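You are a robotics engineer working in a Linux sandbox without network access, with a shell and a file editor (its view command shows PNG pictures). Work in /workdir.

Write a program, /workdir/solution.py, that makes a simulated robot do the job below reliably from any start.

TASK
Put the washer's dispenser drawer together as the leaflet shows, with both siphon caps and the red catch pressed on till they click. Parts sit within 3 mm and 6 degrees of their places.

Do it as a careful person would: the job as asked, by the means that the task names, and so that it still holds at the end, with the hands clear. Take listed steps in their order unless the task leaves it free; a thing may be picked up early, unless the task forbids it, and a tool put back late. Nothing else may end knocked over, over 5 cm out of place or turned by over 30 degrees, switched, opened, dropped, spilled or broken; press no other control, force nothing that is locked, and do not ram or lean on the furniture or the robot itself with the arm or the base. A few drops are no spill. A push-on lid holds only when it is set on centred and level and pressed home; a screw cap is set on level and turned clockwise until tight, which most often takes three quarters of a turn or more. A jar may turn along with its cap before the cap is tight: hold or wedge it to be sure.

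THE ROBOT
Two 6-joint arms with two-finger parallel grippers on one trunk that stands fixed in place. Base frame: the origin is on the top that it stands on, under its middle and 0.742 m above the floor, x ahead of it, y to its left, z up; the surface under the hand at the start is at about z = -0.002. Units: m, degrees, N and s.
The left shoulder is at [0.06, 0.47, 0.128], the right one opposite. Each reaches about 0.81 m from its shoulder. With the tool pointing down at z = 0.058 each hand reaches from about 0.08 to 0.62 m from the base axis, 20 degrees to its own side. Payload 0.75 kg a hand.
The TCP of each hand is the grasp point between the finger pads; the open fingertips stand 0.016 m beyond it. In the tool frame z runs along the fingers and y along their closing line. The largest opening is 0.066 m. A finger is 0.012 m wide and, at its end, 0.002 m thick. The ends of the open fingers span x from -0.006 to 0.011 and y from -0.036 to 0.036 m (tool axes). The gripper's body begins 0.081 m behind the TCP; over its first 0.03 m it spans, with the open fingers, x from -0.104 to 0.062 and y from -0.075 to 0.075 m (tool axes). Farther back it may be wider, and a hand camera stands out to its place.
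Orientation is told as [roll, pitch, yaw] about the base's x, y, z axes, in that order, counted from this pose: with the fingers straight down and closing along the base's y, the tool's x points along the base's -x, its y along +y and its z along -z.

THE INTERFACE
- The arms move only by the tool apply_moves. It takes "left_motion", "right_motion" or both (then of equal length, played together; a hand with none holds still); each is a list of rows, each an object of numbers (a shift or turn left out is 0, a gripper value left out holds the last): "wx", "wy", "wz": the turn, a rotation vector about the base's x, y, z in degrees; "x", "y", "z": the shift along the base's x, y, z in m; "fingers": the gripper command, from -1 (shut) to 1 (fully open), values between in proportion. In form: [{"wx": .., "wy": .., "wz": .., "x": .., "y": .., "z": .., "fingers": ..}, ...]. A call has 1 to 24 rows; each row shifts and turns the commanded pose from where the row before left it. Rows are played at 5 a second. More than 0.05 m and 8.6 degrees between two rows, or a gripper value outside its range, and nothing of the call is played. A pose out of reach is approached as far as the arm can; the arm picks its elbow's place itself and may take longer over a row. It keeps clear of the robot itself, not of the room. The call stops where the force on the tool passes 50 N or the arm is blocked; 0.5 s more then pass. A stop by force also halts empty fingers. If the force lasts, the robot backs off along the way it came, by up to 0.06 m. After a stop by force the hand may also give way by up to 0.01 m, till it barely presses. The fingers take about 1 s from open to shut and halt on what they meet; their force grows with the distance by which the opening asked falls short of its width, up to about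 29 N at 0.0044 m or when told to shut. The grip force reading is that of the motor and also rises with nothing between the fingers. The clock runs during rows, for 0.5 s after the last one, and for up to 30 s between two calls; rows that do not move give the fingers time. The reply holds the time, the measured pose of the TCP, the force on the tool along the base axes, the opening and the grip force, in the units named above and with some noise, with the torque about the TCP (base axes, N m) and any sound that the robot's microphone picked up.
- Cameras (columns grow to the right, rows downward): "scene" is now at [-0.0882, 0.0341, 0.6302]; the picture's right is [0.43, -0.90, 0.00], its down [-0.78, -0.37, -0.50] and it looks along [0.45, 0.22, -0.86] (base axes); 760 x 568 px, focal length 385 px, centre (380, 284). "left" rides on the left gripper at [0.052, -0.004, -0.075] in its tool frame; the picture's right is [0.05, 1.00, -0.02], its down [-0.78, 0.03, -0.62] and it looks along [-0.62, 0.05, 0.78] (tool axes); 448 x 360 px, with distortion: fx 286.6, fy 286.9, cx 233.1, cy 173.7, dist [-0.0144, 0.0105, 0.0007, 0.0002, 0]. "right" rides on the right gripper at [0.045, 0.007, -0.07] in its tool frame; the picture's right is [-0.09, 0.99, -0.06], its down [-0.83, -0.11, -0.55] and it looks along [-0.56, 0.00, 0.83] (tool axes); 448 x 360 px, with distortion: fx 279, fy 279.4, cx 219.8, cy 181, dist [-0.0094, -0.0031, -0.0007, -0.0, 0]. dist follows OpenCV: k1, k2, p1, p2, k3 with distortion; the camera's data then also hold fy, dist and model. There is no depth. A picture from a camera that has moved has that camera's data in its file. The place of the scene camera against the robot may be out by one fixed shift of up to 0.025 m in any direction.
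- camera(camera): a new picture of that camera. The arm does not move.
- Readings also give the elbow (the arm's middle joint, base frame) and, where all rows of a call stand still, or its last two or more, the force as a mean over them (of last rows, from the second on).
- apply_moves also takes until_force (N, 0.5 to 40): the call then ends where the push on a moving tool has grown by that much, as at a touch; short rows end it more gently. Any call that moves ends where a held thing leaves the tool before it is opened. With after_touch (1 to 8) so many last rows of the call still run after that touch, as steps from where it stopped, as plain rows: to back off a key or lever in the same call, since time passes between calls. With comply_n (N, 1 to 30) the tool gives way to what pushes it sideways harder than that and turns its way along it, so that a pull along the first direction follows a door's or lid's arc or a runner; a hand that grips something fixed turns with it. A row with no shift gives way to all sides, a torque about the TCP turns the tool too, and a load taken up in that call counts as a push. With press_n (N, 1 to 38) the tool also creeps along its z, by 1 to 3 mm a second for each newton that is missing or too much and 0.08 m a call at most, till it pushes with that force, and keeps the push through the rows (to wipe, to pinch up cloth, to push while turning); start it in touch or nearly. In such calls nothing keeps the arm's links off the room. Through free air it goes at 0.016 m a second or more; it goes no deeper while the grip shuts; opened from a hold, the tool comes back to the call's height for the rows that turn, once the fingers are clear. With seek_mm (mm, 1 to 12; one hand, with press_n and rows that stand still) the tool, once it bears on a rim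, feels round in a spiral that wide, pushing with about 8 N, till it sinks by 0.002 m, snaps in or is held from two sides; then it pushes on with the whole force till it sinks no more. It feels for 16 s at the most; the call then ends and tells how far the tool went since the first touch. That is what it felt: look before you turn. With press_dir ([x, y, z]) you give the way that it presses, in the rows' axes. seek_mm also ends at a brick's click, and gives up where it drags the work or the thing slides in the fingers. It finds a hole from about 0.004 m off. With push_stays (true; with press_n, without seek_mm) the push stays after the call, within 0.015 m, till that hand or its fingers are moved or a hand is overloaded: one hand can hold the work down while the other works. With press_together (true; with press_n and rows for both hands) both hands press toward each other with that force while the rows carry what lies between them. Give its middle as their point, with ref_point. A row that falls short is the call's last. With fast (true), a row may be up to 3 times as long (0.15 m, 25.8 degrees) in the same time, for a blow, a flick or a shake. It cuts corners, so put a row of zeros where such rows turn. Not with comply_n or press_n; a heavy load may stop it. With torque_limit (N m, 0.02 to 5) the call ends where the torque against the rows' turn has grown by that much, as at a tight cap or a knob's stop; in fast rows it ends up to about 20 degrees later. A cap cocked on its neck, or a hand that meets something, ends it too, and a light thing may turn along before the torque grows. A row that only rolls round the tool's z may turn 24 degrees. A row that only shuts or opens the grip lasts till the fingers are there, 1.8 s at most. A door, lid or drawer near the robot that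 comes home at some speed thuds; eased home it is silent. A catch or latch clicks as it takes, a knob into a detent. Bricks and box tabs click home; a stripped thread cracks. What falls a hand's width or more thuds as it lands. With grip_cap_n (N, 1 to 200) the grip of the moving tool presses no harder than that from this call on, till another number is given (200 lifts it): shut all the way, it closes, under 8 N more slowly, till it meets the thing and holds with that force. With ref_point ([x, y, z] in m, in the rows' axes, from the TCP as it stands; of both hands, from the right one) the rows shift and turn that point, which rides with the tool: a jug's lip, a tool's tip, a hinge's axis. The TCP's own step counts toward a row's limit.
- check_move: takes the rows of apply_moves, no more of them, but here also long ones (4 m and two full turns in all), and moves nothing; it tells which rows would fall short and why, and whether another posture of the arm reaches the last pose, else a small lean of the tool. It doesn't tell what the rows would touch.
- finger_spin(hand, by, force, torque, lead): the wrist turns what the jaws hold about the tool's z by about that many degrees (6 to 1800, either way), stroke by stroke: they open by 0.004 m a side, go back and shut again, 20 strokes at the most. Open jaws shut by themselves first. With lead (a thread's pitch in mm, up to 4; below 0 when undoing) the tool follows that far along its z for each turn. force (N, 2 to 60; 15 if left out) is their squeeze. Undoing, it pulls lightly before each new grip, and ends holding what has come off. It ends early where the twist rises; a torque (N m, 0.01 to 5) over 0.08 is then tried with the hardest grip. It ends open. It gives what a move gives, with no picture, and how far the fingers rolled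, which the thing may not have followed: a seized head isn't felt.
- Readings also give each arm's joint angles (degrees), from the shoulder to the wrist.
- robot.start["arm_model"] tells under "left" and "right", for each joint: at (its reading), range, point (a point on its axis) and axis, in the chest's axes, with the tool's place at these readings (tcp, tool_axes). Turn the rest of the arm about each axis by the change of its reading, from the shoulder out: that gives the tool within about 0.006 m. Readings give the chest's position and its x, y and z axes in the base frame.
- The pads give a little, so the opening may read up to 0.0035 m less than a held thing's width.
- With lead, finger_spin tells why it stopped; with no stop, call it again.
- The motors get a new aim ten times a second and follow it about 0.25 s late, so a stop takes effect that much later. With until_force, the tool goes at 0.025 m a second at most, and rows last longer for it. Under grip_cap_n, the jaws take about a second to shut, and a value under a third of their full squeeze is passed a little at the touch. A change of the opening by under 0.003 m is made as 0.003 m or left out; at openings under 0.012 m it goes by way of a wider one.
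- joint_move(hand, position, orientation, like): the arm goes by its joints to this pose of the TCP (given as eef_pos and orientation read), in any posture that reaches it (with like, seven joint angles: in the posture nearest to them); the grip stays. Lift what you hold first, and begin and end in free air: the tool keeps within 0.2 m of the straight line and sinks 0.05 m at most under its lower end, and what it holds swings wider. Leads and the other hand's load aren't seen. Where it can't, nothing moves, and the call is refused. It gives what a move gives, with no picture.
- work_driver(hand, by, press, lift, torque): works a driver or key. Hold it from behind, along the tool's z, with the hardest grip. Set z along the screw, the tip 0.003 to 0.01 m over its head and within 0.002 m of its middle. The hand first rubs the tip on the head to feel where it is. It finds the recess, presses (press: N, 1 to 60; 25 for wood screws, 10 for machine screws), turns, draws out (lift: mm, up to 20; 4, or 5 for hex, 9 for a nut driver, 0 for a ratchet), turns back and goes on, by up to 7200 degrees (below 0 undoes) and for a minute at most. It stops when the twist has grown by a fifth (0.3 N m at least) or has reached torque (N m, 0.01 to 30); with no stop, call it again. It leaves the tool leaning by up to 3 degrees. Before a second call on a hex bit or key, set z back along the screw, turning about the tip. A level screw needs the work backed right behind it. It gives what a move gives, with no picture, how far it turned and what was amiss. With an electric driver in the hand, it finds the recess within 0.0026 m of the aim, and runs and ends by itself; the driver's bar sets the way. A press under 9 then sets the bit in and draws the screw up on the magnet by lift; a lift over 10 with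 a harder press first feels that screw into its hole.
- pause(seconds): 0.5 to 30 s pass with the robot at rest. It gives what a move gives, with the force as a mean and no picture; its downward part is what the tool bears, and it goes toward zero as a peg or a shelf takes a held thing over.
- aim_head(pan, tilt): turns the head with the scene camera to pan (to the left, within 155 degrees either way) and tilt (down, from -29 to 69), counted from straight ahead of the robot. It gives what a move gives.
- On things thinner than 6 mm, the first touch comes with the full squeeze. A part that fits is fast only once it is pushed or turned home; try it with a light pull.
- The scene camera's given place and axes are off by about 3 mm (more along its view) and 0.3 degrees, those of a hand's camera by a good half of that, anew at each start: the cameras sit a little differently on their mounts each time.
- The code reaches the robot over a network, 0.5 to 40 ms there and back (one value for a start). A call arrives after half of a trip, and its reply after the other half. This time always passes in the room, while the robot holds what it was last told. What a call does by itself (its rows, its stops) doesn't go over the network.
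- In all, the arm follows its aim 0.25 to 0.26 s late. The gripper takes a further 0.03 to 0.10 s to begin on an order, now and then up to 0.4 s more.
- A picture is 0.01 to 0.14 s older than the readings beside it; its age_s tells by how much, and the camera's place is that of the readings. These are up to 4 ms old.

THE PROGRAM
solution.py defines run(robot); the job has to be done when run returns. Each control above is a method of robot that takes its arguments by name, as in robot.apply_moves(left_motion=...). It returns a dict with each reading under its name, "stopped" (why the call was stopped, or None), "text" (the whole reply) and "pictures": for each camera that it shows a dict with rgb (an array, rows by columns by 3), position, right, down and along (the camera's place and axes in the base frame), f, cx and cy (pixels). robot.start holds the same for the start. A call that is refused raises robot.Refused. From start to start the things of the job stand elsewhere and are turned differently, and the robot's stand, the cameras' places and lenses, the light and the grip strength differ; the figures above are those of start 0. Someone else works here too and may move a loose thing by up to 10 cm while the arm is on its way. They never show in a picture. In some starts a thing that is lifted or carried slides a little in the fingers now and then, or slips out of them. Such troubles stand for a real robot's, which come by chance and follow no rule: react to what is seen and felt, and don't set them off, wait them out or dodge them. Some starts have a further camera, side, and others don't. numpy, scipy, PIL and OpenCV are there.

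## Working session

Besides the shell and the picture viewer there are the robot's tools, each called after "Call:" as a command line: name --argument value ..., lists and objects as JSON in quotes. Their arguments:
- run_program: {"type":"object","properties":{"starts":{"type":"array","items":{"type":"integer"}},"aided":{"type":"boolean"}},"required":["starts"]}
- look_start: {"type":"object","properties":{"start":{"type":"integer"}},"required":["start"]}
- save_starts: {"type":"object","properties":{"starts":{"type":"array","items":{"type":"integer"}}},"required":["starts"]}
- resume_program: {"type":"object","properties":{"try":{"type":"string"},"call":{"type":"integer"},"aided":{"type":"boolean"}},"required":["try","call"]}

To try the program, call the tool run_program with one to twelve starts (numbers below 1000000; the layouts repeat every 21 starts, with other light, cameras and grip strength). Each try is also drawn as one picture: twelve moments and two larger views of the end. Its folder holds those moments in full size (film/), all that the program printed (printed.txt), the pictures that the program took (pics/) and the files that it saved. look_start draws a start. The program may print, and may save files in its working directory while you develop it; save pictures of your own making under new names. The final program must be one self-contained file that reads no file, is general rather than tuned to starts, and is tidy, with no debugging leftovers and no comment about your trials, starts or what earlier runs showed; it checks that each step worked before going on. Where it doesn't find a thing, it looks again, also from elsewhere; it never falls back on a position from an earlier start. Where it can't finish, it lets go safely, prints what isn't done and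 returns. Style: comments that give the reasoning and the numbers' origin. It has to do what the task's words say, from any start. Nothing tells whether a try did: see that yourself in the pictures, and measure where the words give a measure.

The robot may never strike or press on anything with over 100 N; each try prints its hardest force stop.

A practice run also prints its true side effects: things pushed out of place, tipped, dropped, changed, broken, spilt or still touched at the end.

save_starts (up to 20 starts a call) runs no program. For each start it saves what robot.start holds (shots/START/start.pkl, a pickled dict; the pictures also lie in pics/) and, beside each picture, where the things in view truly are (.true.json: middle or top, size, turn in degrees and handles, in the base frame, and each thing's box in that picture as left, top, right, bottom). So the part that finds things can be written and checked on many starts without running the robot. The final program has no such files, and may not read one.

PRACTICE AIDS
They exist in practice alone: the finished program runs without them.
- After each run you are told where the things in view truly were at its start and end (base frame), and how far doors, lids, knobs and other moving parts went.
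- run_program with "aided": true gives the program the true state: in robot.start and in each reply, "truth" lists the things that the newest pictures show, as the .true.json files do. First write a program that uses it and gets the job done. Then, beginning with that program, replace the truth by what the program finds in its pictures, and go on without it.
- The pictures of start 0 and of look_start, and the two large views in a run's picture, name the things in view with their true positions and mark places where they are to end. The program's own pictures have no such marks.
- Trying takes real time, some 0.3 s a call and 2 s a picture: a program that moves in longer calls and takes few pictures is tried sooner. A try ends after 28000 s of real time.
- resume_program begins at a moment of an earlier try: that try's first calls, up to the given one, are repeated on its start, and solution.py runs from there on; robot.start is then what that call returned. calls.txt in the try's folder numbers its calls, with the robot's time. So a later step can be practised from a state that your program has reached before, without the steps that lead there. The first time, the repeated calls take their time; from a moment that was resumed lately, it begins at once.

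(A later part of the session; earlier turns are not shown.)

```bash
cd /workdir && cat src/a_geom.py src/b_shape.py src/c_models.py
```

```text
import collections
import copy
import functools
import itertools
import math
import re

import cv2
import numpy as np
from scipy import ndimage
from scipy.spatial import ConvexHull
from scipy.spatial.transform import Rotation

MM = 0.001
DEG = math.pi / 180
UP = np.array([0.0, 0.0, 1.0])


# ----------------------------------------------------------------------------------------
# Poses (4 x 4 matrices, metres and radians)
# ----------------------------------------------------------------------------------------

def unit(v):
    v = np.asarray(v, float)
    return v / (np.linalg.norm(v, axis=-1, keepdims=True) + 1e-12)


def turn(vector):
    """Rotation matrix of a rotation vector."""
    return cv2.Rodrigues(np.asarray(vector, float))[0]


def turn_vector(matrix):
    return Rotation.from_matrix(matrix).as_rotvec()


def turn_x(a):
    c, s = math.cos(a), math.sin(a)
    return np.array([[1, 0, 0], [0, c, -s], [0, s, c]])


def turn_y(a):
    c, s = math.cos(a), math.sin(a)
    return np.array([[c, 0, s], [0, 1, 0], [-s, 0, c]])


def turn_z(a):
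    c, s = math.cos(a), math.sin(a)
    return np.array([[c, -s, 0], [s, c, 0], [0, 0, 1]])


def pose(rotation=None, place=(0, 0, 0)):
    T = np.eye(4)
    if rotation is not None:
        T[:3, :3] = rotation
    T[:3, 3] = place
    return T


def inverse(T):
    return pose(T[:3, :3].T, -T[:3, :3].T @ T[:3, 3])


def apply(T, points):
    return np.asarray(points, float) @ T[:3, :3].T + T[:3, 3]


def shifted(T, by):
    return pose(T[:3, :3], T[:3, 3] + by)


def nudged(T, step):
    """T shifted by step[:3] and turned about its own origin by step[3:], in the outer axes."""
    return pose(turn(step[3:]) @ T[:3, :3], T[:3, 3] + step[:3])


def difference(A, B):
    """The step that nudges B onto A."""
    return np.r_[A[:3, 3] - B[:3, 3], turn_vector(A[:3, :3] @ B[:3, :3].T)]


def heading(v):
    return math.atan2(v[1], v[0])


def wrapped(angle, period=2 * math.pi):
    return (angle + period / 2) % period - period / 2


def cross_matrix(v):
    return np.array([[0, -v[2], v[1]], [v[2], 0, -v[0]], [-v[1], v[0], 0]])


def lever(offset):
    """Carries a small shift and turn about one point over to a point at `offset` from it."""
    return np.block([[np.eye(3), -cross_matrix(offset)], [np.zeros((3, 3)), np.eye(3)]])


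def twice(rotation):
    return np.kron(np.eye(2), rotation)


def spread_of(mm, degrees):
    """The covariance of a shift and a turn with these standard deviations."""
    return np.diag(np.r_[np.ones(3) * mm * MM, np.ones(3) * degrees * DEG] ** 2)


FINGERS_DOWN = np.diag([-1.0, 1.0, -1.0])  # the tool's axes at orientation [0, 0, 0]


def read_pose(reply, hand):
    angles = Rotation.from_euler("xyz", reply[hand + "_orientation"], degrees=True)
    return pose(angles.as_matrix() @ FINGERS_DOWN, reply[hand + "_eef_pos"])


# ----------------------------------------------------------------------------------------
# The arm's geometry
# ----------------------------------------------------------------------------------------

class Chain:
    """Waist, shoulder, elbow and a spherical wrist, with the lengths of arm_model.

    Joint vectors hold the six real joints in radians, with the left arm's mirrored signs
    undone so that one set of formulas serves both arms.
    """

    UPPER = np.array([0.05955, 0.0, 0.3])  # shoulder to elbow with the shoulder at zero
    FORE = 0.3                             # elbow to wrist
    HAND = 0.1998                          # wrist to TCP
    REAL = [0, 1, 3, 4, 5, 6]              # the third of the seven readings is a dummy

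    def __init__(self, start, hand):
        model = start["arm_model"][hand]
        side = -1.0 if hand == "left" else 1.0
        self.signs = np.array([side, 1, 1, side, 1, side])
        self.shoulder = np.array(model["point"][1]) + [0, 0, start["chest position"][2]]
        self.low, self.high = np.array(model["range"])[self.REAL].T * DEG

    def from_reading(self, angles):
        return np.array(angles)[self.REAL] * self.signs * DEG

    def frames(self, q):
        """The tool's pose, and a point on and the direction of each joint's axis."""
        waist = turn_z(q[0])
        fore = waist @ turn_y(q[1] + q[2])
        rolled = fore @ turn_z(q[3])
        tool = rolled @ turn_y(q[4]) @ turn_z(q[5])
        elbow = self.shoulder + waist @ turn_y(q[1]) @ self.UPPER
        wrist = elbow + fore[:, 2] * self.FORE
        points = np.array([self.shoulder, self.shoulder, elbow, wrist, wrist, wrist])
        axes = np.array([UP, waist[:, 1], waist[:, 1], fore[:, 2], rolled[:, 1], tool[:, 2]])
        return pose(tool, wrist + tool[:, 2] * self.HAND), points, axes

    def tool(self, q):
        return self.frames(q)[0]

    def jacobian(self, q):
        T, points, axes = self.frames(q)
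        return np.vstack([np.cross(axes, T[:3, 3] - points).T, axes.T])

    def joints(self, T, near=None):
        """The elbow-up joints for a tool pose, or None where the arm is too short."""
        v = T[:3, 3] - T[:3, 2] * self.HAND - self.shoulder
        out, span = math.hypot(v[0], v[1]), np.linalg.norm(v)
        upper = np.linalg.norm(self.UPPER)
        crook = math.atan2(self.UPPER[0], self.UPPER[2])
        cos_bend = (span ** 2 - upper ** 2 - self.FORE ** 2) / (2 * upper * self.FORE)
        if abs(cos_bend) > 1:
            return None
        bend = math.acos(cos_bend)
        lean = math.atan2(out, v[2]) - math.atan2(self.FORE * math.sin(bend),
                                                  upper + self.FORE * cos_bend)
        waist = heading(v)
        W = (turn_z(waist) @ turn_y(lean + bend)).T @ T[:3, :3]
        q = np.array([waist, lean - crook, bend + crook, math.atan2(W[1, 2], W[0, 2]),
                      math.acos(np.clip(W[2, 2], -1, 1)), math.atan2(W[2, 1], -W[2, 0])])
        return q if near is None else near + wrapped(q - near)

    def room(self, q):
        """How far the joints are from their nearest limit."""
        return min((q - self.low).min(), (self.high - q).min())


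# ----------------------------------------------------------------------------------------
# Shapes: unions of convex solids with convex hollows, and the edges that a camera sees
# ----------------------------------------------------------------------------------------

def block(x, y, z, radius=0.0, axis=2, bevel=(0.0, 0.0)):
    """Corners of a box given by three ranges (one number is a range about zero).

    The edges along `axis` are rounded with `radius`; its two ends may be bevelled.
    """
    spans = [(-r, r) if np.isscalar(r) else r for r in (x, y, z)]
    (u0, u1), (v0, v1), (w0, w1) = (spans[(axis + i) % 3] for i in (1, 2, 3))
    levels = [(w0, bevel[0])] + [(w0 + bevel[0], 0)] * bool(bevel[0])
    levels += [(w1 - bevel[1], 0)] * bool(bevel[1]) + [(w1, bevel[1])]
    arc = np.linspace(0, math.pi / 2, 7 if radius > 6 else 5)
    corners = []
    for w, inset in levels:
        for k, (u, v) in enumerate([(u1, v1), (u0, v1), (u0, v0), (u1, v0)]):
            out = np.array([(1, -1, -1, 1)[k], (1, 1, -1, -1)[k]])
            if radius:
                a = arc + k * math.pi / 2
                ring = (u, v) - out * radius + (radius - inset) * np.c_[np.cos(a), np.sin(a)]
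            else:
                ring = [(u, v) - out * inset]
            corners += [np.roll([p[0], p[1], w], axis + 1) for p in ring]
    return np.array(corners)


def rod(radius, z, bevel=(0.0, 0.0)):
    return block(radius, radius, z, radius, 2, bevel)


def hull_of(corners):
    """Face planes of a convex solid, and its edges as (corner, corner, normal, normal)."""
    hull = ConvexHull(corners)
    edges = []
    for i, triangle in enumerate(hull.simplices):
        for k, j in enumerate(hull.neighbors[i]):
            n, m = hull.equations[i, :3], hull.equations[j, :3]
            if i < j and n @ m < 0.9999:
                edges.append((triangle[k - 1], triangle[k - 2], n, m))
    first = np.unique(hull.equations.round(5) + 0.0, axis=0, return_index=True)[1]
    return hull.equations[first], edges


def ray_span(planes, origins, ways):
    """Where rays enter and leave a convex solid (enter > leave for a miss)."""
    height = origins @ planes[:, :3].T + planes[:, 3]
    slope = ways @ planes[:, :3].T
    slope = np.where(np.abs(slope) < 1e-9, 1e-9, slope)
    t = -height / slope
    return np.where(slope < 0, t, -np.inf).max(1), np.where(slope > 0, t, np.inf).min(1)


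class Shape:
    """A part at its nominal size. `solids` are (corners, hollow, hollow, ...) in mm."""

    def __init__(self, solids, spacing):
        self.parts = [[part * MM for part in solid] for solid in solids]
        self.solids, edges, corners = [], [], []
        for solid in solids:
            planes = []
            for n, part in enumerate(solid):
                faces, rims = hull_of(part * MM)
                base = sum(map(len, corners))
                corners.append(part * MM)
                if n:
                    # A hollow opens where it shares a face with its solid; only the
                    # edges round that mouth are convex and show well.
                    shared = np.abs(faces[:, None] - planes[0]).max(2).min(1) < 1e-5
                    mouths, faces = faces[shared, :3], faces[~shared]
                    rims = [(a, b, u, -v) for a, b, p, q in rims for u, v in ((p, q), (q, p))
                            if (mouths @ u > 0.9999).any()]
                planes.append(faces)
                edges += [(a + base, b + base, u, v) for a, b, u, v in rims]
            self.solids.append(planes)
        self.corners = np.vstack(corners)
        self.low, self.high = self.corners.min(0), self.corners.max(0)
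        self.middle = (self.low + self.high) / 2
        self._sample(edges, spacing * MM)

    def _sample(self, edges, spacing):
        rows = []
        for a, b, u, v in edges:
            length = np.linalg.norm(self.corners[b] - self.corners[a])
            n = max(1 + (length > 2.5 * MM) + (length > 5 * MM), round(length / spacing))
            rows += [(a, b, (i + 0.5) / n, length / n, *u, *v) for i in range(n)]
        rows = np.array(rows)
        a, b = self.corners[rows[:, 0].astype(int)], self.corners[rows[:, 1].astype(int)]
        points, u, v = a + (b - a) * rows[:, 2:3], rows[:, 4:7], rows[:, 7:10]
        # An edge is real only if both of its faces border on air, not on another solid.
        back = 0.1 * MM * unit(u - v * np.sum(u * v, 1, keepdims=True))
        across = 0.1 * MM * unit(v - u * np.sum(u * v, 1, keepdims=True))
        real = ~self.holds(points + 0.2 * MM * u - across) & ~self.holds(points + 0.2 * MM * v - back)
        self.rows = rows[real]
        self.points, self.along, self.length = points[real], unit(b - a)[real], rows[real, 3]
        self.normals = np.stack([u[real], v[real]], 1)
        self.sharp = np.sum(u * v, 1)[real] < 0.6

    def holds(self, points):
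        result = np.zeros(len(points), bool)
        for planes in self.solids:
            within = [(points @ p[:, :3].T + p[:, 3]).max(1) < 0 for p in planes]
            result |= within[0] & ~np.any(within[1:], axis=0)
        return result

    def blocks(self, origins, ways, lengths):
        """Which rays run through more than a graze of material."""
        result = np.zeros(len(origins), bool)
        for planes in self.solids:
            enter, leave = ray_span(planes[0], origins, ways)
            enter, leave = np.maximum(enter, 0), np.minimum(leave, lengths)
            hit = np.flatnonzero(leave - enter > 0.2 * MM)
            enter, leave = enter[hit], leave[hit]
            depth = leave - enter
            for hollow in planes[1:] if len(hit) else ():
                a, b = ray_span(hollow, origins[hit], ways[hit])
                depth -= np.maximum(np.minimum(b, leave) - np.maximum(a, enter), 0)
            result[hit[depth > 0.2 * MM]] = True
        return result


# ----------------------------------------------------------------------------------------
# The parts. Measures are millimetres at nominal size, read off the parts' edges in close
# pictures. Each frame has its origin in the middle of the part's foot and z up when fitted.
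# ----------------------------------------------------------------------------------------

# Weights on red, green and blue that make a part of that colour brighter than its ground.
PAINTS = {
    "white": [(0.55, -0.1, 0.55), (0.8, -1.6, 0.8)],
    "orange": [(1.0, -0.45, -0.35), (0.7, 0.0, -0.9)],
    "blue": [(-0.55, -0.25, 1.0), (-0.9, 0.0, 0.6)],
    "wood": [(1.0, -0.45, -0.35)],
    "grey": [(0.8, -1.6, 0.8), (-0.3, -0.3, -0.3), (-0.7, 0.0, 0.7)],
    "black": [(-0.2, -0.7, -0.2)],
}


class Model:
    """`lit` is how much the edges of top faces count against the outline, `faint` how much all
    other edges do; `fold` is the symmetry about z."""

    def __init__(self, solids, spacing, colour, lit, fold=1, rests=(np.eye(3),), two_ended=False, faint=0.15):
        self.shape = Shape(solids, spacing)
        self.colour, self.paints, self.lit, self.faint = colour, np.float32(PAINTS[colour]), lit, faint
        self.twins = [pose(turn_z(2 * math.pi * k / fold)) for k in range(fold)]
        self.rests, self.two_ended = list(rests), two_ended or fold == 1

    def alike(self, A, B, shift, angle):
        """Whether two poses of the part differ by less than that, symmetry aside."""
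        apart = np.linalg.norm(apply(A, self.shape.middle) - apply(B, self.shape.middle))
        turned = A[:3, :3].T @ B[:3, :3]
        if len(self.twins) > 4:
            return apart < shift and turned[2, 2] > math.cos(angle)
        return apart < shift and max(np.trace(turned @ twin[:3, :3]) for twin in self.twins) > 1 + 2 * math.cos(angle)

    def resting(self, rotation, place, floor, scale):
        """The pose with this rotation that has its middle over `place` and touches the floor."""
        low = (self.shape.corners @ rotation[2]).min() * scale
        middle = rotation @ self.shape.middle * scale
        return pose(rotation, [place[0] - middle[0], place[1] - middle[1], floor - low])


def drawer_model():
    bays = [((-61, 4), (-83.5, 90.5)), ((7, 61), (-83.5, 0.5)),
            ((7, 61), (3.5, 57.5)), ((7, 61), (60.5, 90.5))]
    tray = [block(64, (-86.5, 93.5), (0, 36), bevel=(1.3, 0))]
    tray += [block(x, y, (4, 36)) for x, y in bays]
    front = block(64, (-86.5, -83.5), (36, 56))
    plate = block(37.8, (-93.5, -90.5), (8, 50), 4, 1)
    neck = block(30, (-90.5, -86.5), (8, 46))
    post = block((20.9, 47.1), (67.5, 83.5), (4, 30), 7.8)
    tongue = block((25.3, 42.7), (71.6, 79.4), (30, 41), 3.7, 2, (0, 1))
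    ribs = [block(x, y, (4, 36)) for x in ((-61, -57), (0, 4))
            for y in ((17.9, 20.5), (26.5, 29.1))]
    return Model([tray] + [[part] for part in [front, plate, neck, post, tongue] + ribs],
                 5, "white", 0.7)


def insert_model(half_length, colour, fold):
    cup = [block(26.2, half_length, (0, 46), 6, 2, (2.5, 0)), block(23, half_length - 3.2, (3, 46), 3)]
    return Model([cup, [rod(4.9, (3, 36), (0, 1.8))]], 4, colour, 0.6, fold,
                 [np.eye(3), turn_x(90 * DEG), turn_y(90 * DEG), turn_x(180 * DEG)])


def cap_model(colour):
    # Lying, a cap leans by 4 degrees, because its head is thicker than its tube.
    return Model([[rod(9, (0, 42)), rod(6, (0, 30))], [rod(12, (42, 54), (0, 1.5))]],
                 3, colour, 0.15, 24, [turn_y(86 * DEG), np.eye(3), turn_x(180 * DEG)], True)


DRAWER = drawer_model()
SOFTENER_INSERT, BLEACH_INSERT = insert_model(41.2, "blue", 2), insert_model(26.2, "orange", 4)
SOFTENER_CAP, BLEACH_CAP = cap_model("blue"), cap_model("orange")
CATCH = Model([[block(14, 9, (0, 22), 8.9, 2, (0, 1)), block(9.6, 5, (0, 12), 4.5)]],
              2, "orange", 0.15, 2, [turn_x(90 * DEG), np.eye(3), turn_x(180 * DEG)], True)
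GATE = Model([[block(32, 1.6, (0, 32))], [block(14, 4, (32, 52), 1.5, 2, (0, 1))]],
             2, "grey", 0.3, 2, [turn_x(87 * DEG), np.eye(3)])
BLOCK = Model([[block(45, 25, (0, 5))], [block(45, (2.5, 14), (5, 19.5))],
               [block(45, (-14, -2.5), (5, 19.5))]], 4, "wood", 0.3, 2)
FASCIA = Model([[block(75, (-8.4, 5.6), (0, 69), 3, 2, (1, 2))],
                [block(40, (-13.4, -8.4), (16, 24), 1.5, 0)],
                [block((30.7, 44), (5.6, 12.8), (0, 45))], [block((-44, -30.7), (5.6, 12.8), (0, 45))],
                [block(44, (5.6, 12.8), (45, 50.5))]],
               3, "white", 0.4, 1, [np.eye(3), turn_x(-90 * DEG), turn_x(95 * DEG)], faint=0.5)

# A finger in the tool's frame with the jaws shut: a wedge that thins towards its tip.
FINGER_END = np.array([(x, y, 16.5) for x in (-0.5, 9.5) for y in (0, 1.6)] + [
    (-19.4, 5.2, -35.5), (19.5, 5.2, -35.5), (-14, 18.7, -21.5), (16.9, 18.7, -21.5)]) * MM
FINGER_ROOT = np.vstack([block((-14, 17), (4, 19), (-62, -21.5)),
                         block((-19, 20), (5, 45), (-62, -50))]) * MM
# The finger rail, the big camera on the -x side, and the gripper's motor up to the wrist.
HAND_BODY = [block(16, 75, (-100, -72)) * MM, block((-100, -50), 28, (-135, -96)) * MM,
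             block((-60, 35), 35, (-230, -95)) * MM]
PAD = np.array([4.5, 0, 12]) * MM  # the middle of what the fingertips pinch


def finger_solids(width, parts=(FINGER_END, FINGER_ROOT)):
    return [(part + [0, width / 2, 0]) * [1, side, 1] for side in (1, -1) for part in parts]


def hand_solids(width):
    return finger_solids(width) + HAND_BODY


def fingertip_model(width):
    model = Model([[part / MM] for part in finger_solids(width, [FINGER_END])], 2, "black", 0.1)
    model.shape.length *= np.where(model.shape.points[:, 2] > -8 * MM, 1, 0.05)
    return model
```

```bash
cd /workdir && cat src/g_world.py src/f_view.py
```

```text
# ----------------------------------------------------------------------------------------
# What is known about the room: one Kalman filter over the arms' errors and all the things
# ----------------------------------------------------------------------------------------

class Thing:
    """`pose` is None until it is found, and in the tool's frame while it has a `holder`."""

    def __init__(self, name, model, slot):
        self.name, self.model, self.slot = name, model, slot
        self.pose = self.holder = self.on = self.last_seen = None
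        self.checked = self.doubted = self.handled = False
        self.lead = 0.0  # how much better the pictures fit it this way round than the other

    def in_room(self):
        return self.holder.tool() @ self.pose if self.holder else self.pose


class World:
    """The state is 18 errors of each arm, the parts' common scale, the table's height, and a
    shift and a turn of each thing. Every fitted outline corrects all of them, so the arms get
    calibrated on the very parts that they handle."""

    SCALE, TABLE = 36, 37
    # Joint offsets (degrees), base (mm, degrees) and camera (mm, degrees) before any picture.
    ARM_DOUBT = np.r_[np.array([0.8, 0.7, 0.7, 2.2, 2.2, 2.2]) * DEG, [5 * MM] * 3, [0.6 * DEG] * 3,
                      np.array([2.5, 1.5, 3.0]) * MM, [0.3 * DEG] * 3]

    def __init__(self, robot):
        self.robot = robot
        self.arms = [Arm(robot, "left"), Arm(robot, "right")]
        kinds = [("drawer", DRAWER), ("fascia", FASCIA), ("softener insert", SOFTENER_INSERT),
                 ("bleach insert", BLEACH_INSERT), ("block", BLOCK), ("gate", GATE),
                 ("softener cap", SOFTENER_CAP), ("bleach cap", BLEACH_CAP), ("catch", CATCH)]
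        self.things = [Thing(name, model, slice(38 + 6 * i, 44 + 6 * i))
                       for i, (name, model) in enumerate(kinds)]
        self.scale, self.table = 1.0, 0.0
        self.bare = np.ones(MAP_SIZE[::-1], bool)  # where nothing unknown stands
        self.doubt_all()

    def __getitem__(self, name):
        return next(thing for thing in self.things if thing.name == name)

    def doubt_all(self):
        self.cov = np.diag(np.r_[self.ARM_DOUBT, self.ARM_DOUBT, 0.05, 8 * MM,
                                 np.zeros(6 * len(self.things))] ** 2)

    def put(self, thing, T, spread, on=None, holder=None):
        """Start a thing's estimate afresh: on the table, on another thing or in a hand."""
        thing.pose, thing.on, thing.holder = T, on, holder
        follows = np.zeros((6, len(self.cov)))
        if on is not None:
            follows[:, on.slot] = lever(T[:3, 3] - on.pose[:3, 3])
            follows[:3, self.SCALE] = (T[:3, 3] - on.pose[:3, 3]) / self.scale
        elif holder is None:
            follows[2, [self.TABLE, self.SCALE]] = 1, (T[2, 3] - self.table) / self.scale
        shared = follows @ self.cov
        self.cov[thing.slot], self.cov[:, thing.slot] = shared, shared.T
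        self.cov[thing.slot, thing.slot] = shared @ follows.T + spread

    def loosen(self, thing, spread):
        """Allow for a thing having moved, together with whatever sits on it."""
        follows = np.zeros((len(self.cov), 6))
        for other in self.load_of(thing):
            follows[other.slot] = lever(other.pose[:3, 3] - thing.pose[:3, 3])
        self.cov += follows @ spread @ follows.T

    def load_of(self, thing):
        return [thing] + [rider for other in self.placed() if other.on is thing for rider in self.load_of(other)]

    def lose(self, thing):
        for other in self.load_of(thing):
            if other.pose is not None:
                other.last_seen = self.middle(other)
            other.pose = other.holder = other.on = None
            other.checked = other.doubted = False

    def held_by(self, arm):
        return next((thing for thing in self.things if thing.holder is arm), None)

    def middle(self, thing):
        return apply(thing.in_room(), thing.model.shape.middle * self.scale)

    def drift(self, arm, q, point):
        """How an arm's errors shift and turn a point that rides on its tool."""
        first, H = 18 * self.arms.index(arm), np.zeros((6, len(self.cov)))
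        joints = twice(arm.base()[:3, :3]) @ arm.chain.jacobian(q + arm.errors[:6])
        H[:, first:first + 6] = lever(point - arm.tool(q)[:3, 3]) @ joints
        H[:, first + 6:first + 12] = lever(point - arm.chain.shoulder)
        return H

    def sight(self, view, T, holder):
        """A pose in the camera's frame, and how that changes with the arms' errors."""
        arm, camera, carried = view.arm, view.camera(), 0
        if holder:
            q = view.q if holder is arm else holder.q
            T = holder.tool(q) @ T
            carried = self.drift(holder, q, T[:3, 3])
        H, first = carried - self.drift(arm, view.q, T[:3, 3]), 18 * self.arms.index(arm) + 12
        H[:, first:first + 6] = -lever(T[:3, 3] - camera[:3, 3]) @ twice(arm.tool(view.q)[:3, :3])
        return inverse(camera) @ T, twice(camera[:3, :3].T) @ H

    def expect(self, view, thing):
        """Where a picture should show a thing, that pose's Jacobian, and one picture's noise."""
        guess, H = self.sight(view, thing.pose, thing.holder)
        H[:, thing.slot] = twice(guess[:3, :3] @ thing.pose[:3, :3].T)
        H[:3, self.SCALE] = -guess[:3, 3] / self.scale
        # Edges show some tenths of a millimetre off, which falsifies small things' distance.
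        shape = thing.model.shape
        error = 0.7 * MM / np.linalg.norm(shape.high - shape.low)
        ray = np.r_[guess[:3, 3], 0, 0, 0] * error
        noise = np.outer(ray, ray) + spread_of(0.15, 0.5 * error / DEG)
        if thing.holder is not view.arm:
            # What the 18 errors leave unexplained of an arm's pose.
            noise += lever(guess[:3, 3]) @ spread_of(0.3, 0.1) @ lever(guess[:3, 3]).T
        return guess, H, noise

    def correct(self, fit, guess, H, noise):
        shared = self.cov @ H.T
        gain = shared @ np.linalg.inv(np.eye(6) + fit.information @ (H @ shared + noise))
        step = gain @ (fit.pull + fit.information @ difference(fit.pose, guess))
        self.cov -= gain @ fit.information @ shared.T
        self.cov = (self.cov + self.cov.T) / 2
        for i, arm in enumerate(self.arms):
            arm.errors = arm.errors + step[18 * i:18 * i + 18]
        self.scale, self.table = self.scale + step[self.SCALE], self.table + step[self.TABLE]
        for thing in self.things:
            if thing.pose is not None:
                thing.pose = nudged(thing.pose, step[thing.slot])

    def find_fingers(self, arm, data, width):
        """The fingertips' place in the picture shows where the camera really sits."""
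        view, tips = View(arm, data, width), fingertip_model(width)
        guess, H = self.sight(view, np.eye(4), arm)
        noise = spread_of(0.4, 1.0)
        fit = search_fit(Picture(data), tips, 1.0, guess, H @ self.cov @ H.T + noise)
        if fit.support > 0.6 and fit.surprise < 25:
            self.correct(fit, guess, H, noise)

    def placed(self):
        return [thing for thing in self.things if thing.pose is not None and thing.holder is None]

    def corners(self, thing):
        return apply(thing.in_room(), thing.model.shape.corners * self.scale)

    def in_front(self, view, thing, guess):
        """The things that may hide some of this one, with their poses in the camera's frame."""
        def cone(model, T):
            middle = apply(T, model.shape.middle * self.scale)
            radius = 0.6 * np.linalg.norm(model.shape.high - model.shape.low)
            return unit(middle), math.asin(min(1, radius / np.linalg.norm(middle)))

        way, angle = cone(thing.model, guess)
        result = []
        for other in self.things:
            if other is not thing and other.pose is not None:
                T = inverse(view.camera()) @ other.in_room()
                other_way, other_angle = cone(other.model, T)
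                if way @ other_way > math.cos(angle + other_angle):
                    # A held part's edges also vanish in front of a thing of its own colour.
                    blends = thing.holder is view.arm and other.model.colour == thing.model.colour
                    result.append((other.model, T, 4 if blends else 1))
        return result

    def fit(self, view, thing, looser=np.zeros((6, 6)), search=True):
        guess, H, noise = self.expect(view, thing)
        spread = H @ self.cov @ H.T + noise + H[:, thing.slot] @ looser @ H[:, thing.slot].T
        fit = (search_fit if search else Fit)(view.picture, thing.model, self.scale, guess, spread,
                                              self.in_front(view, thing, guess))
        fit.good = fit.support > 0.5 and fit.evidence > 25 and fit.surprise < 25
        return fit

    def refit(self, view, thing, fit):
        """A clearly better fit, if the thing has shifted on its ground or between the pads."""
        before = thing.pose
        if thing.holder:
            # It can slide down and pivot about the line between the pads.
            down, about = -thing.holder.tool()[2, :3], lever(before[:3, 3] - PAD)
            play = about @ spread_of((2.5, 0.3, 2.5), (1, 5, 1)) @ about.T
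            starts = [(0.003 * slide + 0.002 * abs(pivot),
                       pose(turn_y(pivot * DEG), PAD + slide * MM * down) @ shifted(before, -PAD))
                      for slide in (0, 4, 8) for pivot in (0, -10, 10, -20, 20, -32, 32)]
        else:
            play = spread_of((4, 4, 0.1), (0.1, 0.1, 6)) if thing.on is None else spread_of(3, 4)
            starts = [(0, before)]
        best = (fit.support + 0.08 if fit.good else 0.6, before, fit)
        for handicap, thing.pose in starts:
            trial = self.fit(view, thing, play, search=not handicap)
            if trial.good and trial.support - handicap > best[0]:
                best = (trial.support - handicap, thing.pose, trial)
        thing.pose = best[1]
        if best[2] is not fit:
            self.loosen(thing, play)
        return best[2]

    def track(self, view, thing):
        """Use what a picture shows of a known thing."""
        guess = self.expect(view, thing)[0]
        expected = Outline(view.picture, thing.model, self.scale, guess, self.in_front(view, thing, guess))
        if expected.weight.sum() < 40:
            return
        fit = self.fit(view, thing)
        if expected.share > 0.25 and not (fit.good and fit.support > 0.85):
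            fit = self.refit(view, thing, fit)
        if fit.good:
            self.correct(fit, *self.expect(view, thing))
            view.fits[thing] = fit
            if thing.model.two_ended and thing.on is None and thing.holder is None and thing.lead < 3:
                self.weigh_ends(view, thing)
        elif expected.share > 0.3 and not thing.holder:
            view.missed.add(thing)
            thing.doubted |= view.within(expected, "table") > 0.4

    def weigh_ends(self, view, thing):
        """Compare a thing with itself turned end for end, and turn it if that fits better."""
        T, model = thing.pose, thing.model
        turned = turn_z(math.pi) @ T[:3, :3]
        if model is CATCH:
            turned = T[:3, :3] @ turn_y(math.pi)
        rival = model.resting(turned, apply(T, model.shape.middle * self.scale), self.table, self.scale)
        looser = spread_of((4, 4, 0), (0, 0, 2))
        if model is CATCH:
            seen = view.fits[thing].pose
            thing.lead += self.slot_shows(view, seen) - self.slot_shows(view, seen @ inverse(T) @ rival)
        else:
            ours = self.fit(view, thing, looser)
            thing.pose = rival
            theirs = self.fit(view, thing, looser)
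            thing.pose = T
            thing.lead += 4 * (ours.support - theirs.support) * ramp(min(ours.share, theirs.share), 0.4, 0.8)
        if thing.lead < -0.2:
            thing.lead *= -1
            self.put(thing, rival, looser + spread_of(0.3, 0.3))
            fit = self.fit(view, thing)
            if fit.good:
                self.correct(fit, *self.expect(view, thing))

    def slot_shows(self, view, T):
        """Positive if the catch, at T in the camera's frame, shows a slot in its foot, else negative.

        Across a slot the brightness changes; the grooves of the other end run that way and don't.
        """
        facing = T[:3, 2] @ unit(T[:3, 3])
        face = np.array([[(x, y, 0) for x in range(-5, 6)] for y in range(-7, 8)]) * MM * self.scale
        uv = view.picture.project(apply(T, face))
        if facing < 0.25 or not view.picture.shows(uv).all():
            return 0.0
        profile = np.log(pixels_at(np.float32(view.picture.rgb[..., 0]), uv).mean(1) + 5)
        uneven = np.ptp(profile - np.linspace(profile[0], profile[-1], len(profile)))
        pixels = np.linalg.norm(uv[0, 5] - uv[-1, 5])
        return 1.5 * ramp(pixels, 7, 22) * ramp(facing, 0.3, 0.7) * np.clip(uneven / 0.08 - 2.2, -1, 1)

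    def find(self, thing, views):
        """Look for a thing on the table in these pictures."""
        model, best = thing.model, (1.35, None, None, None)
        self.lose(thing)
        known = [self.corners(other) for other in self.placed()]
        for rank, rest in enumerate(model.rests):
            # A hollow part's plain sides fit its outline as well as its open top does, so the
            # way that it stands best gets a head start.
            handicap = 0.2 * bool(rank)
            for view in views if best[0] < 1.85 - handicap else ():
                taken = sum(map(view.covered, known), np.zeros_like(view.picture.hidden))
                taken = cv2.dilate(taken, np.ones((7, 7))) > 0
                for score, T in view.guesses(model, rest, self.scale, self.table, taken):
                    if score + 1.05 - handicap > best[0]:
                        self.put(thing, T, spread_of((6, 6, 0.3), (0.3, 0.3, 10)))
                        fit = self.fit(view, thing, search=False)
                        merit = score + fit.support + 0.1 * math.log2(0.01 + fit.evidence / 100) - handicap
                        if fit.good and merit > best[0] and view.within(fit.outline, "table") < 0.3:
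                            best = (merit, view, T, fit)
        _, first, T, fit = best
        thing.pose, thing.lead = None, 0.0
        if first is not None:
            self.put(thing, T, spread_of((50, 50, 0.3), (0.3, 0.3, 30)))
            self.correct(fit, *self.expect(first, thing))
            for view in sorted(views, key=lambda v: (v.arm is not first.arm, np.abs(v.q - first.q).sum())):
                self.track(view, thing)

    def find_on(self, thing, ground, places, spread, views):
        """Look for a thing at some likely poses on another one."""
        best = (0, None)
        for T in places:
            self.put(thing, ground.pose @ T, spread, on=ground)
            fits = [self.fit(view, thing, search=False) for view in views]
            merit = sum(fit.evidence * (fit.support - 0.5) for fit, view in zip(fits, views)
                        if fit.good and view.within(fit.outline, thing.model.colour) > 0.3)
            best = max(best, (merit, T), key=lambda option: option[0])
        thing.pose = None
        if best[0] > 10:
            self.put(thing, ground.pose @ best[1], spread, on=ground)
            for view in views:
                self.track(view, thing)

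    def note_bare(self, view):
        self.bare |= view.from_above(view.colours["table"], self.table) > 0.5

    def unknown_heights(self):
        """Where no table was seen, something as tall as the leaflet may stand."""
        known = np.uint8(self.bare | (MAP_XY[..., 0] < 0.2))  # nearer than that stands the robot
        for thing in self.placed():
            outline = cv2.convexHull(cells_of(self.corners(thing)))
            cv2.fillConvexPoly(known, outline, 1)
            cv2.polylines(known, [outline], True, 1, 12)
        self.bare = known > 0
        known = ndimage.binary_fill_holes(cv2.morphologyEx(known, cv2.MORPH_CLOSE, np.ones((15, 15))))
        return np.minimum(2.5 * CELL * cv2.distanceTransform(np.uint8(~known), cv2.DIST_L2, 5), 0.27)

    def picture(self, arm):
        return self.robot.camera(camera=arm.hand)["pictures"][arm.hand]

    def look(self, arm, without=None):
        view = View(arm, self.picture(arm), arm.width)
        for other in self.arms:
            for solid in hand_solids(other.width) if other is not arm else ():
                corners = apply(inverse(view.camera()) @ other.tool(), solid)
                if corners[:, 2].min() > 0.03:
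                    view.picture.hide(corners, 3)
        # Let the joint offsets drift a little, so that they fit best where the arm now works.
        joints = np.arange(6) + 18 * self.arms.index(arm)
        self.cov[joints, joints] += (0.02 * DEG) ** 2
        for thing in sorted(self.things, key=lambda thing: thing.holder is not arm):
            if thing.holder and thing is not without:
                # Only the other hand's camera can tell a small pivot from a slide.
                down, about = np.r_[thing.holder.tool()[2, :3] * 1.2 * MM, 0, 0, 0], lever(thing.pose[:3, 3] - PAD)
                slack = spread_of(0.1, 0.15) if thing.holder is arm else spread_of((1, 0.2, 1), (0.3, 2, 0.3))
                self.loosen(thing, np.outer(down, down) + about @ slack @ about.T)
            if thing.pose is not None and thing is not without:
                self.track(view, thing)
        return view


# ----------------------------------------------------------------------------------------
# Colours, and first guesses from them
# ----------------------------------------------------------------------------------------

CELL = 2 * MM
MAP_CORNER, MAP_SIZE = np.array([-0.16, -0.72]), np.array([440, 760])  # all that the hands reach
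MAP_XY = np.stack(np.meshgrid(*map(np.arange, MAP_SIZE)), -1) * CELL + MAP_CORNER


def cells_of(points):
    return ((points[..., :2] - MAP_CORNER) / CELL).round().astype(np.int32)


def ramp(value, low, high):
    return np.clip((value - low) / (high - low), 0, 1)


class View:
    """A picture with the joint readings that it was taken at."""

    def __init__(self, arm, data, width):
        self.arm, self.picture = arm, Picture(data)
        q = arm.chain.joints(self.picture.told @ inverse(arm.bracket))
        self.q = arm.q if q is None else q
        for solid in finger_solids(width):
            self.picture.hide(apply(inverse(arm.mount()), solid), 4)
        self.fits, self.missed = {}, set()

    def camera(self):
        return self.arm.tool(self.q) @ self.arm.mount()

    def colours(self):
        """How far each pixel is of each colour, from 0 to 1.

        Light and camera tint the whole picture, so hues are taken relative to the green
        table's: the commonest one, with a strong preference for the greener.
        """
        logs = np.log(cv2.GaussianBlur(self.picture.rgb.astype(np.float32), (0, 0), 1.0) + 8)
        hue = logs[..., ::2] - logs[..., 1:2]
        lit = (self.picture.hidden == 0) & (logs[..., 1] > 4)
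        bins = np.linspace(-0.9, 0.3, 61)
        counts = np.histogram2d(*hue[lit][::5].T, (bins, bins))[0]
        votes = ndimage.gaussian_filter(counts, 1.0) * np.exp(-7 * np.add.outer(bins[1:], bins[1:]))
        votes *= np.abs(np.subtract.outer(bins[1:], bins[1:])) < 0.36
        mode = bins[list(np.unravel_index(votes.argmax(), votes.shape))] + 0.01
        table = lit & (np.abs(hue - mode).max(2) < 0.05)
        if not table.any():
            table = ~table
        red, blue = np.moveaxis(hue - np.median(hue[table], axis=0), 2, 0)
        light = logs[..., 1] - np.median(logs[table, 1])
        result = {"blue": ramp(blue - 0.6 * red, 0.2, 0.4), "orange": ramp(red - 0.6 * blue, 0.35, 0.65),
                  "wood": ramp(red - 0.6 * blue, 0.2, 0.4)}
        plain = 1 - np.maximum(result["blue"], result["wood"])
        pale = red + 0.7 * blue
        result["white"] = plain * ramp(pale + 0.15 * light, 0.08, 0.2) * ramp(light, -0.6, -0.3)
        result["grey"] = plain * ramp(pale, 0.1, 0.22) * ramp(light, 0.55, 0.3)
        result["table"] = plain * ramp(pale + 0.15 * np.maximum(light, 0), 0.2, 0.1)
        return result

    def from_above(self, image, height):
        """An image of this view laid on the map, as if all that it shows were at that height."""
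        coarse = MAP_XY[4::8, 4::8] - CELL / 2
        points = apply(inverse(self.camera()), np.dstack([coarse, np.full(coarse.shape[:2], height)]))
        uv = cv2.resize(self.picture.project(points).astype(np.float32), tuple(MAP_SIZE))
        return pixels_at(np.float32(image * (self.picture.hidden == 0)), uv)

    def covered(self, corners):
        mask = np.zeros_like(self.picture.hidden)
        uv = self.picture.project(apply(inverse(self.camera()), corners))
        return cv2.fillConvexPoly(mask, cv2.convexHull(uv.round().astype(np.int32)), 1)

    def within(self, outline, colour):
        """The share of this colour just inside an outline."""
        inside = (outline.uv - 2.5 * outline.normal)[outline.rim]
        return pixels_at(self.colours[colour], inside[None]).mean() if len(inside) else 0.0

    def guesses(self, model, rest, scale, floor, taken):
        """Up to six distinct (score, pose) of a part resting that way, best first.

        A silhouette scores 1 if it is filled with the part's colour and ringed by the table's.
        """
        eye, corners = self.camera()[:3, 3], model.shape.corners * scale
        size = np.linalg.norm(np.ptp(corners, axis=0))
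        height, half = floor + np.ptp(corners @ rest[2]) / 2, int(0.8 * size / CELL) + 6
        paint = self.from_above(self.colours[model.colour] * ~taken, height)
        signed = np.pad(paint - self.from_above(self.colours["table"], height), half)
        patches = cv2.morphologyEx(np.uint8(paint > 0.5), cv2.MORPH_CLOSE, np.ones((5, 5)))
        _, _, boxes, middles = cv2.connectedComponentsWithStats(patches)
        found, distinct = [], []
        for (x, y, wide, high, area), middle in zip(boxes[1:], middles[1:] * CELL + MAP_CORNER):
            if area * CELL ** 2 < 0.06 * size ** 2:
                continue
            for yaw in range(0, 360, 10 if size > 0.1 else 15):
                rotation = turn_z(yaw * DEG) @ rest
                rays = apply(model.resting(rotation, middle, floor, scale), corners) - eye
                shadow = eye + rays * (height - eye[2]) / np.minimum(rays[:, 2:], -MM)
                inner = np.zeros((2 * half + 1,) * 2, np.float32)
                cells = np.int32((shadow[:, :2] - middle) / CELL + half + 0.5)
                cv2.fillConvexPoly(inner, cv2.convexHull(cells), 1)
                ring = cv2.dilate(inner, np.ones((9, 9))) - inner
                match = cv2.matchTemplate(signed[y:y + high + 2 * half, x:x + wide + 2 * half],
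                                          inner / (inner.sum() + 1) - ring / (ring.sum() + 1), cv2.TM_CCORR)
                _, score, _, at = cv2.minMaxLoc(match / 2)
                found.append((score, model.resting(rotation, MAP_XY[y + at[1], x + at[0]], floor, scale)))
        for score, T in sorted(found, key=lambda guess: -guess[0]):
            if score > 0.3 and len(distinct) < 6 \
                    and not any(model.alike(T, U, 0.015, 25 * DEG) for _, U in distinct):
                distinct.append((score, T))
        return distinct
```

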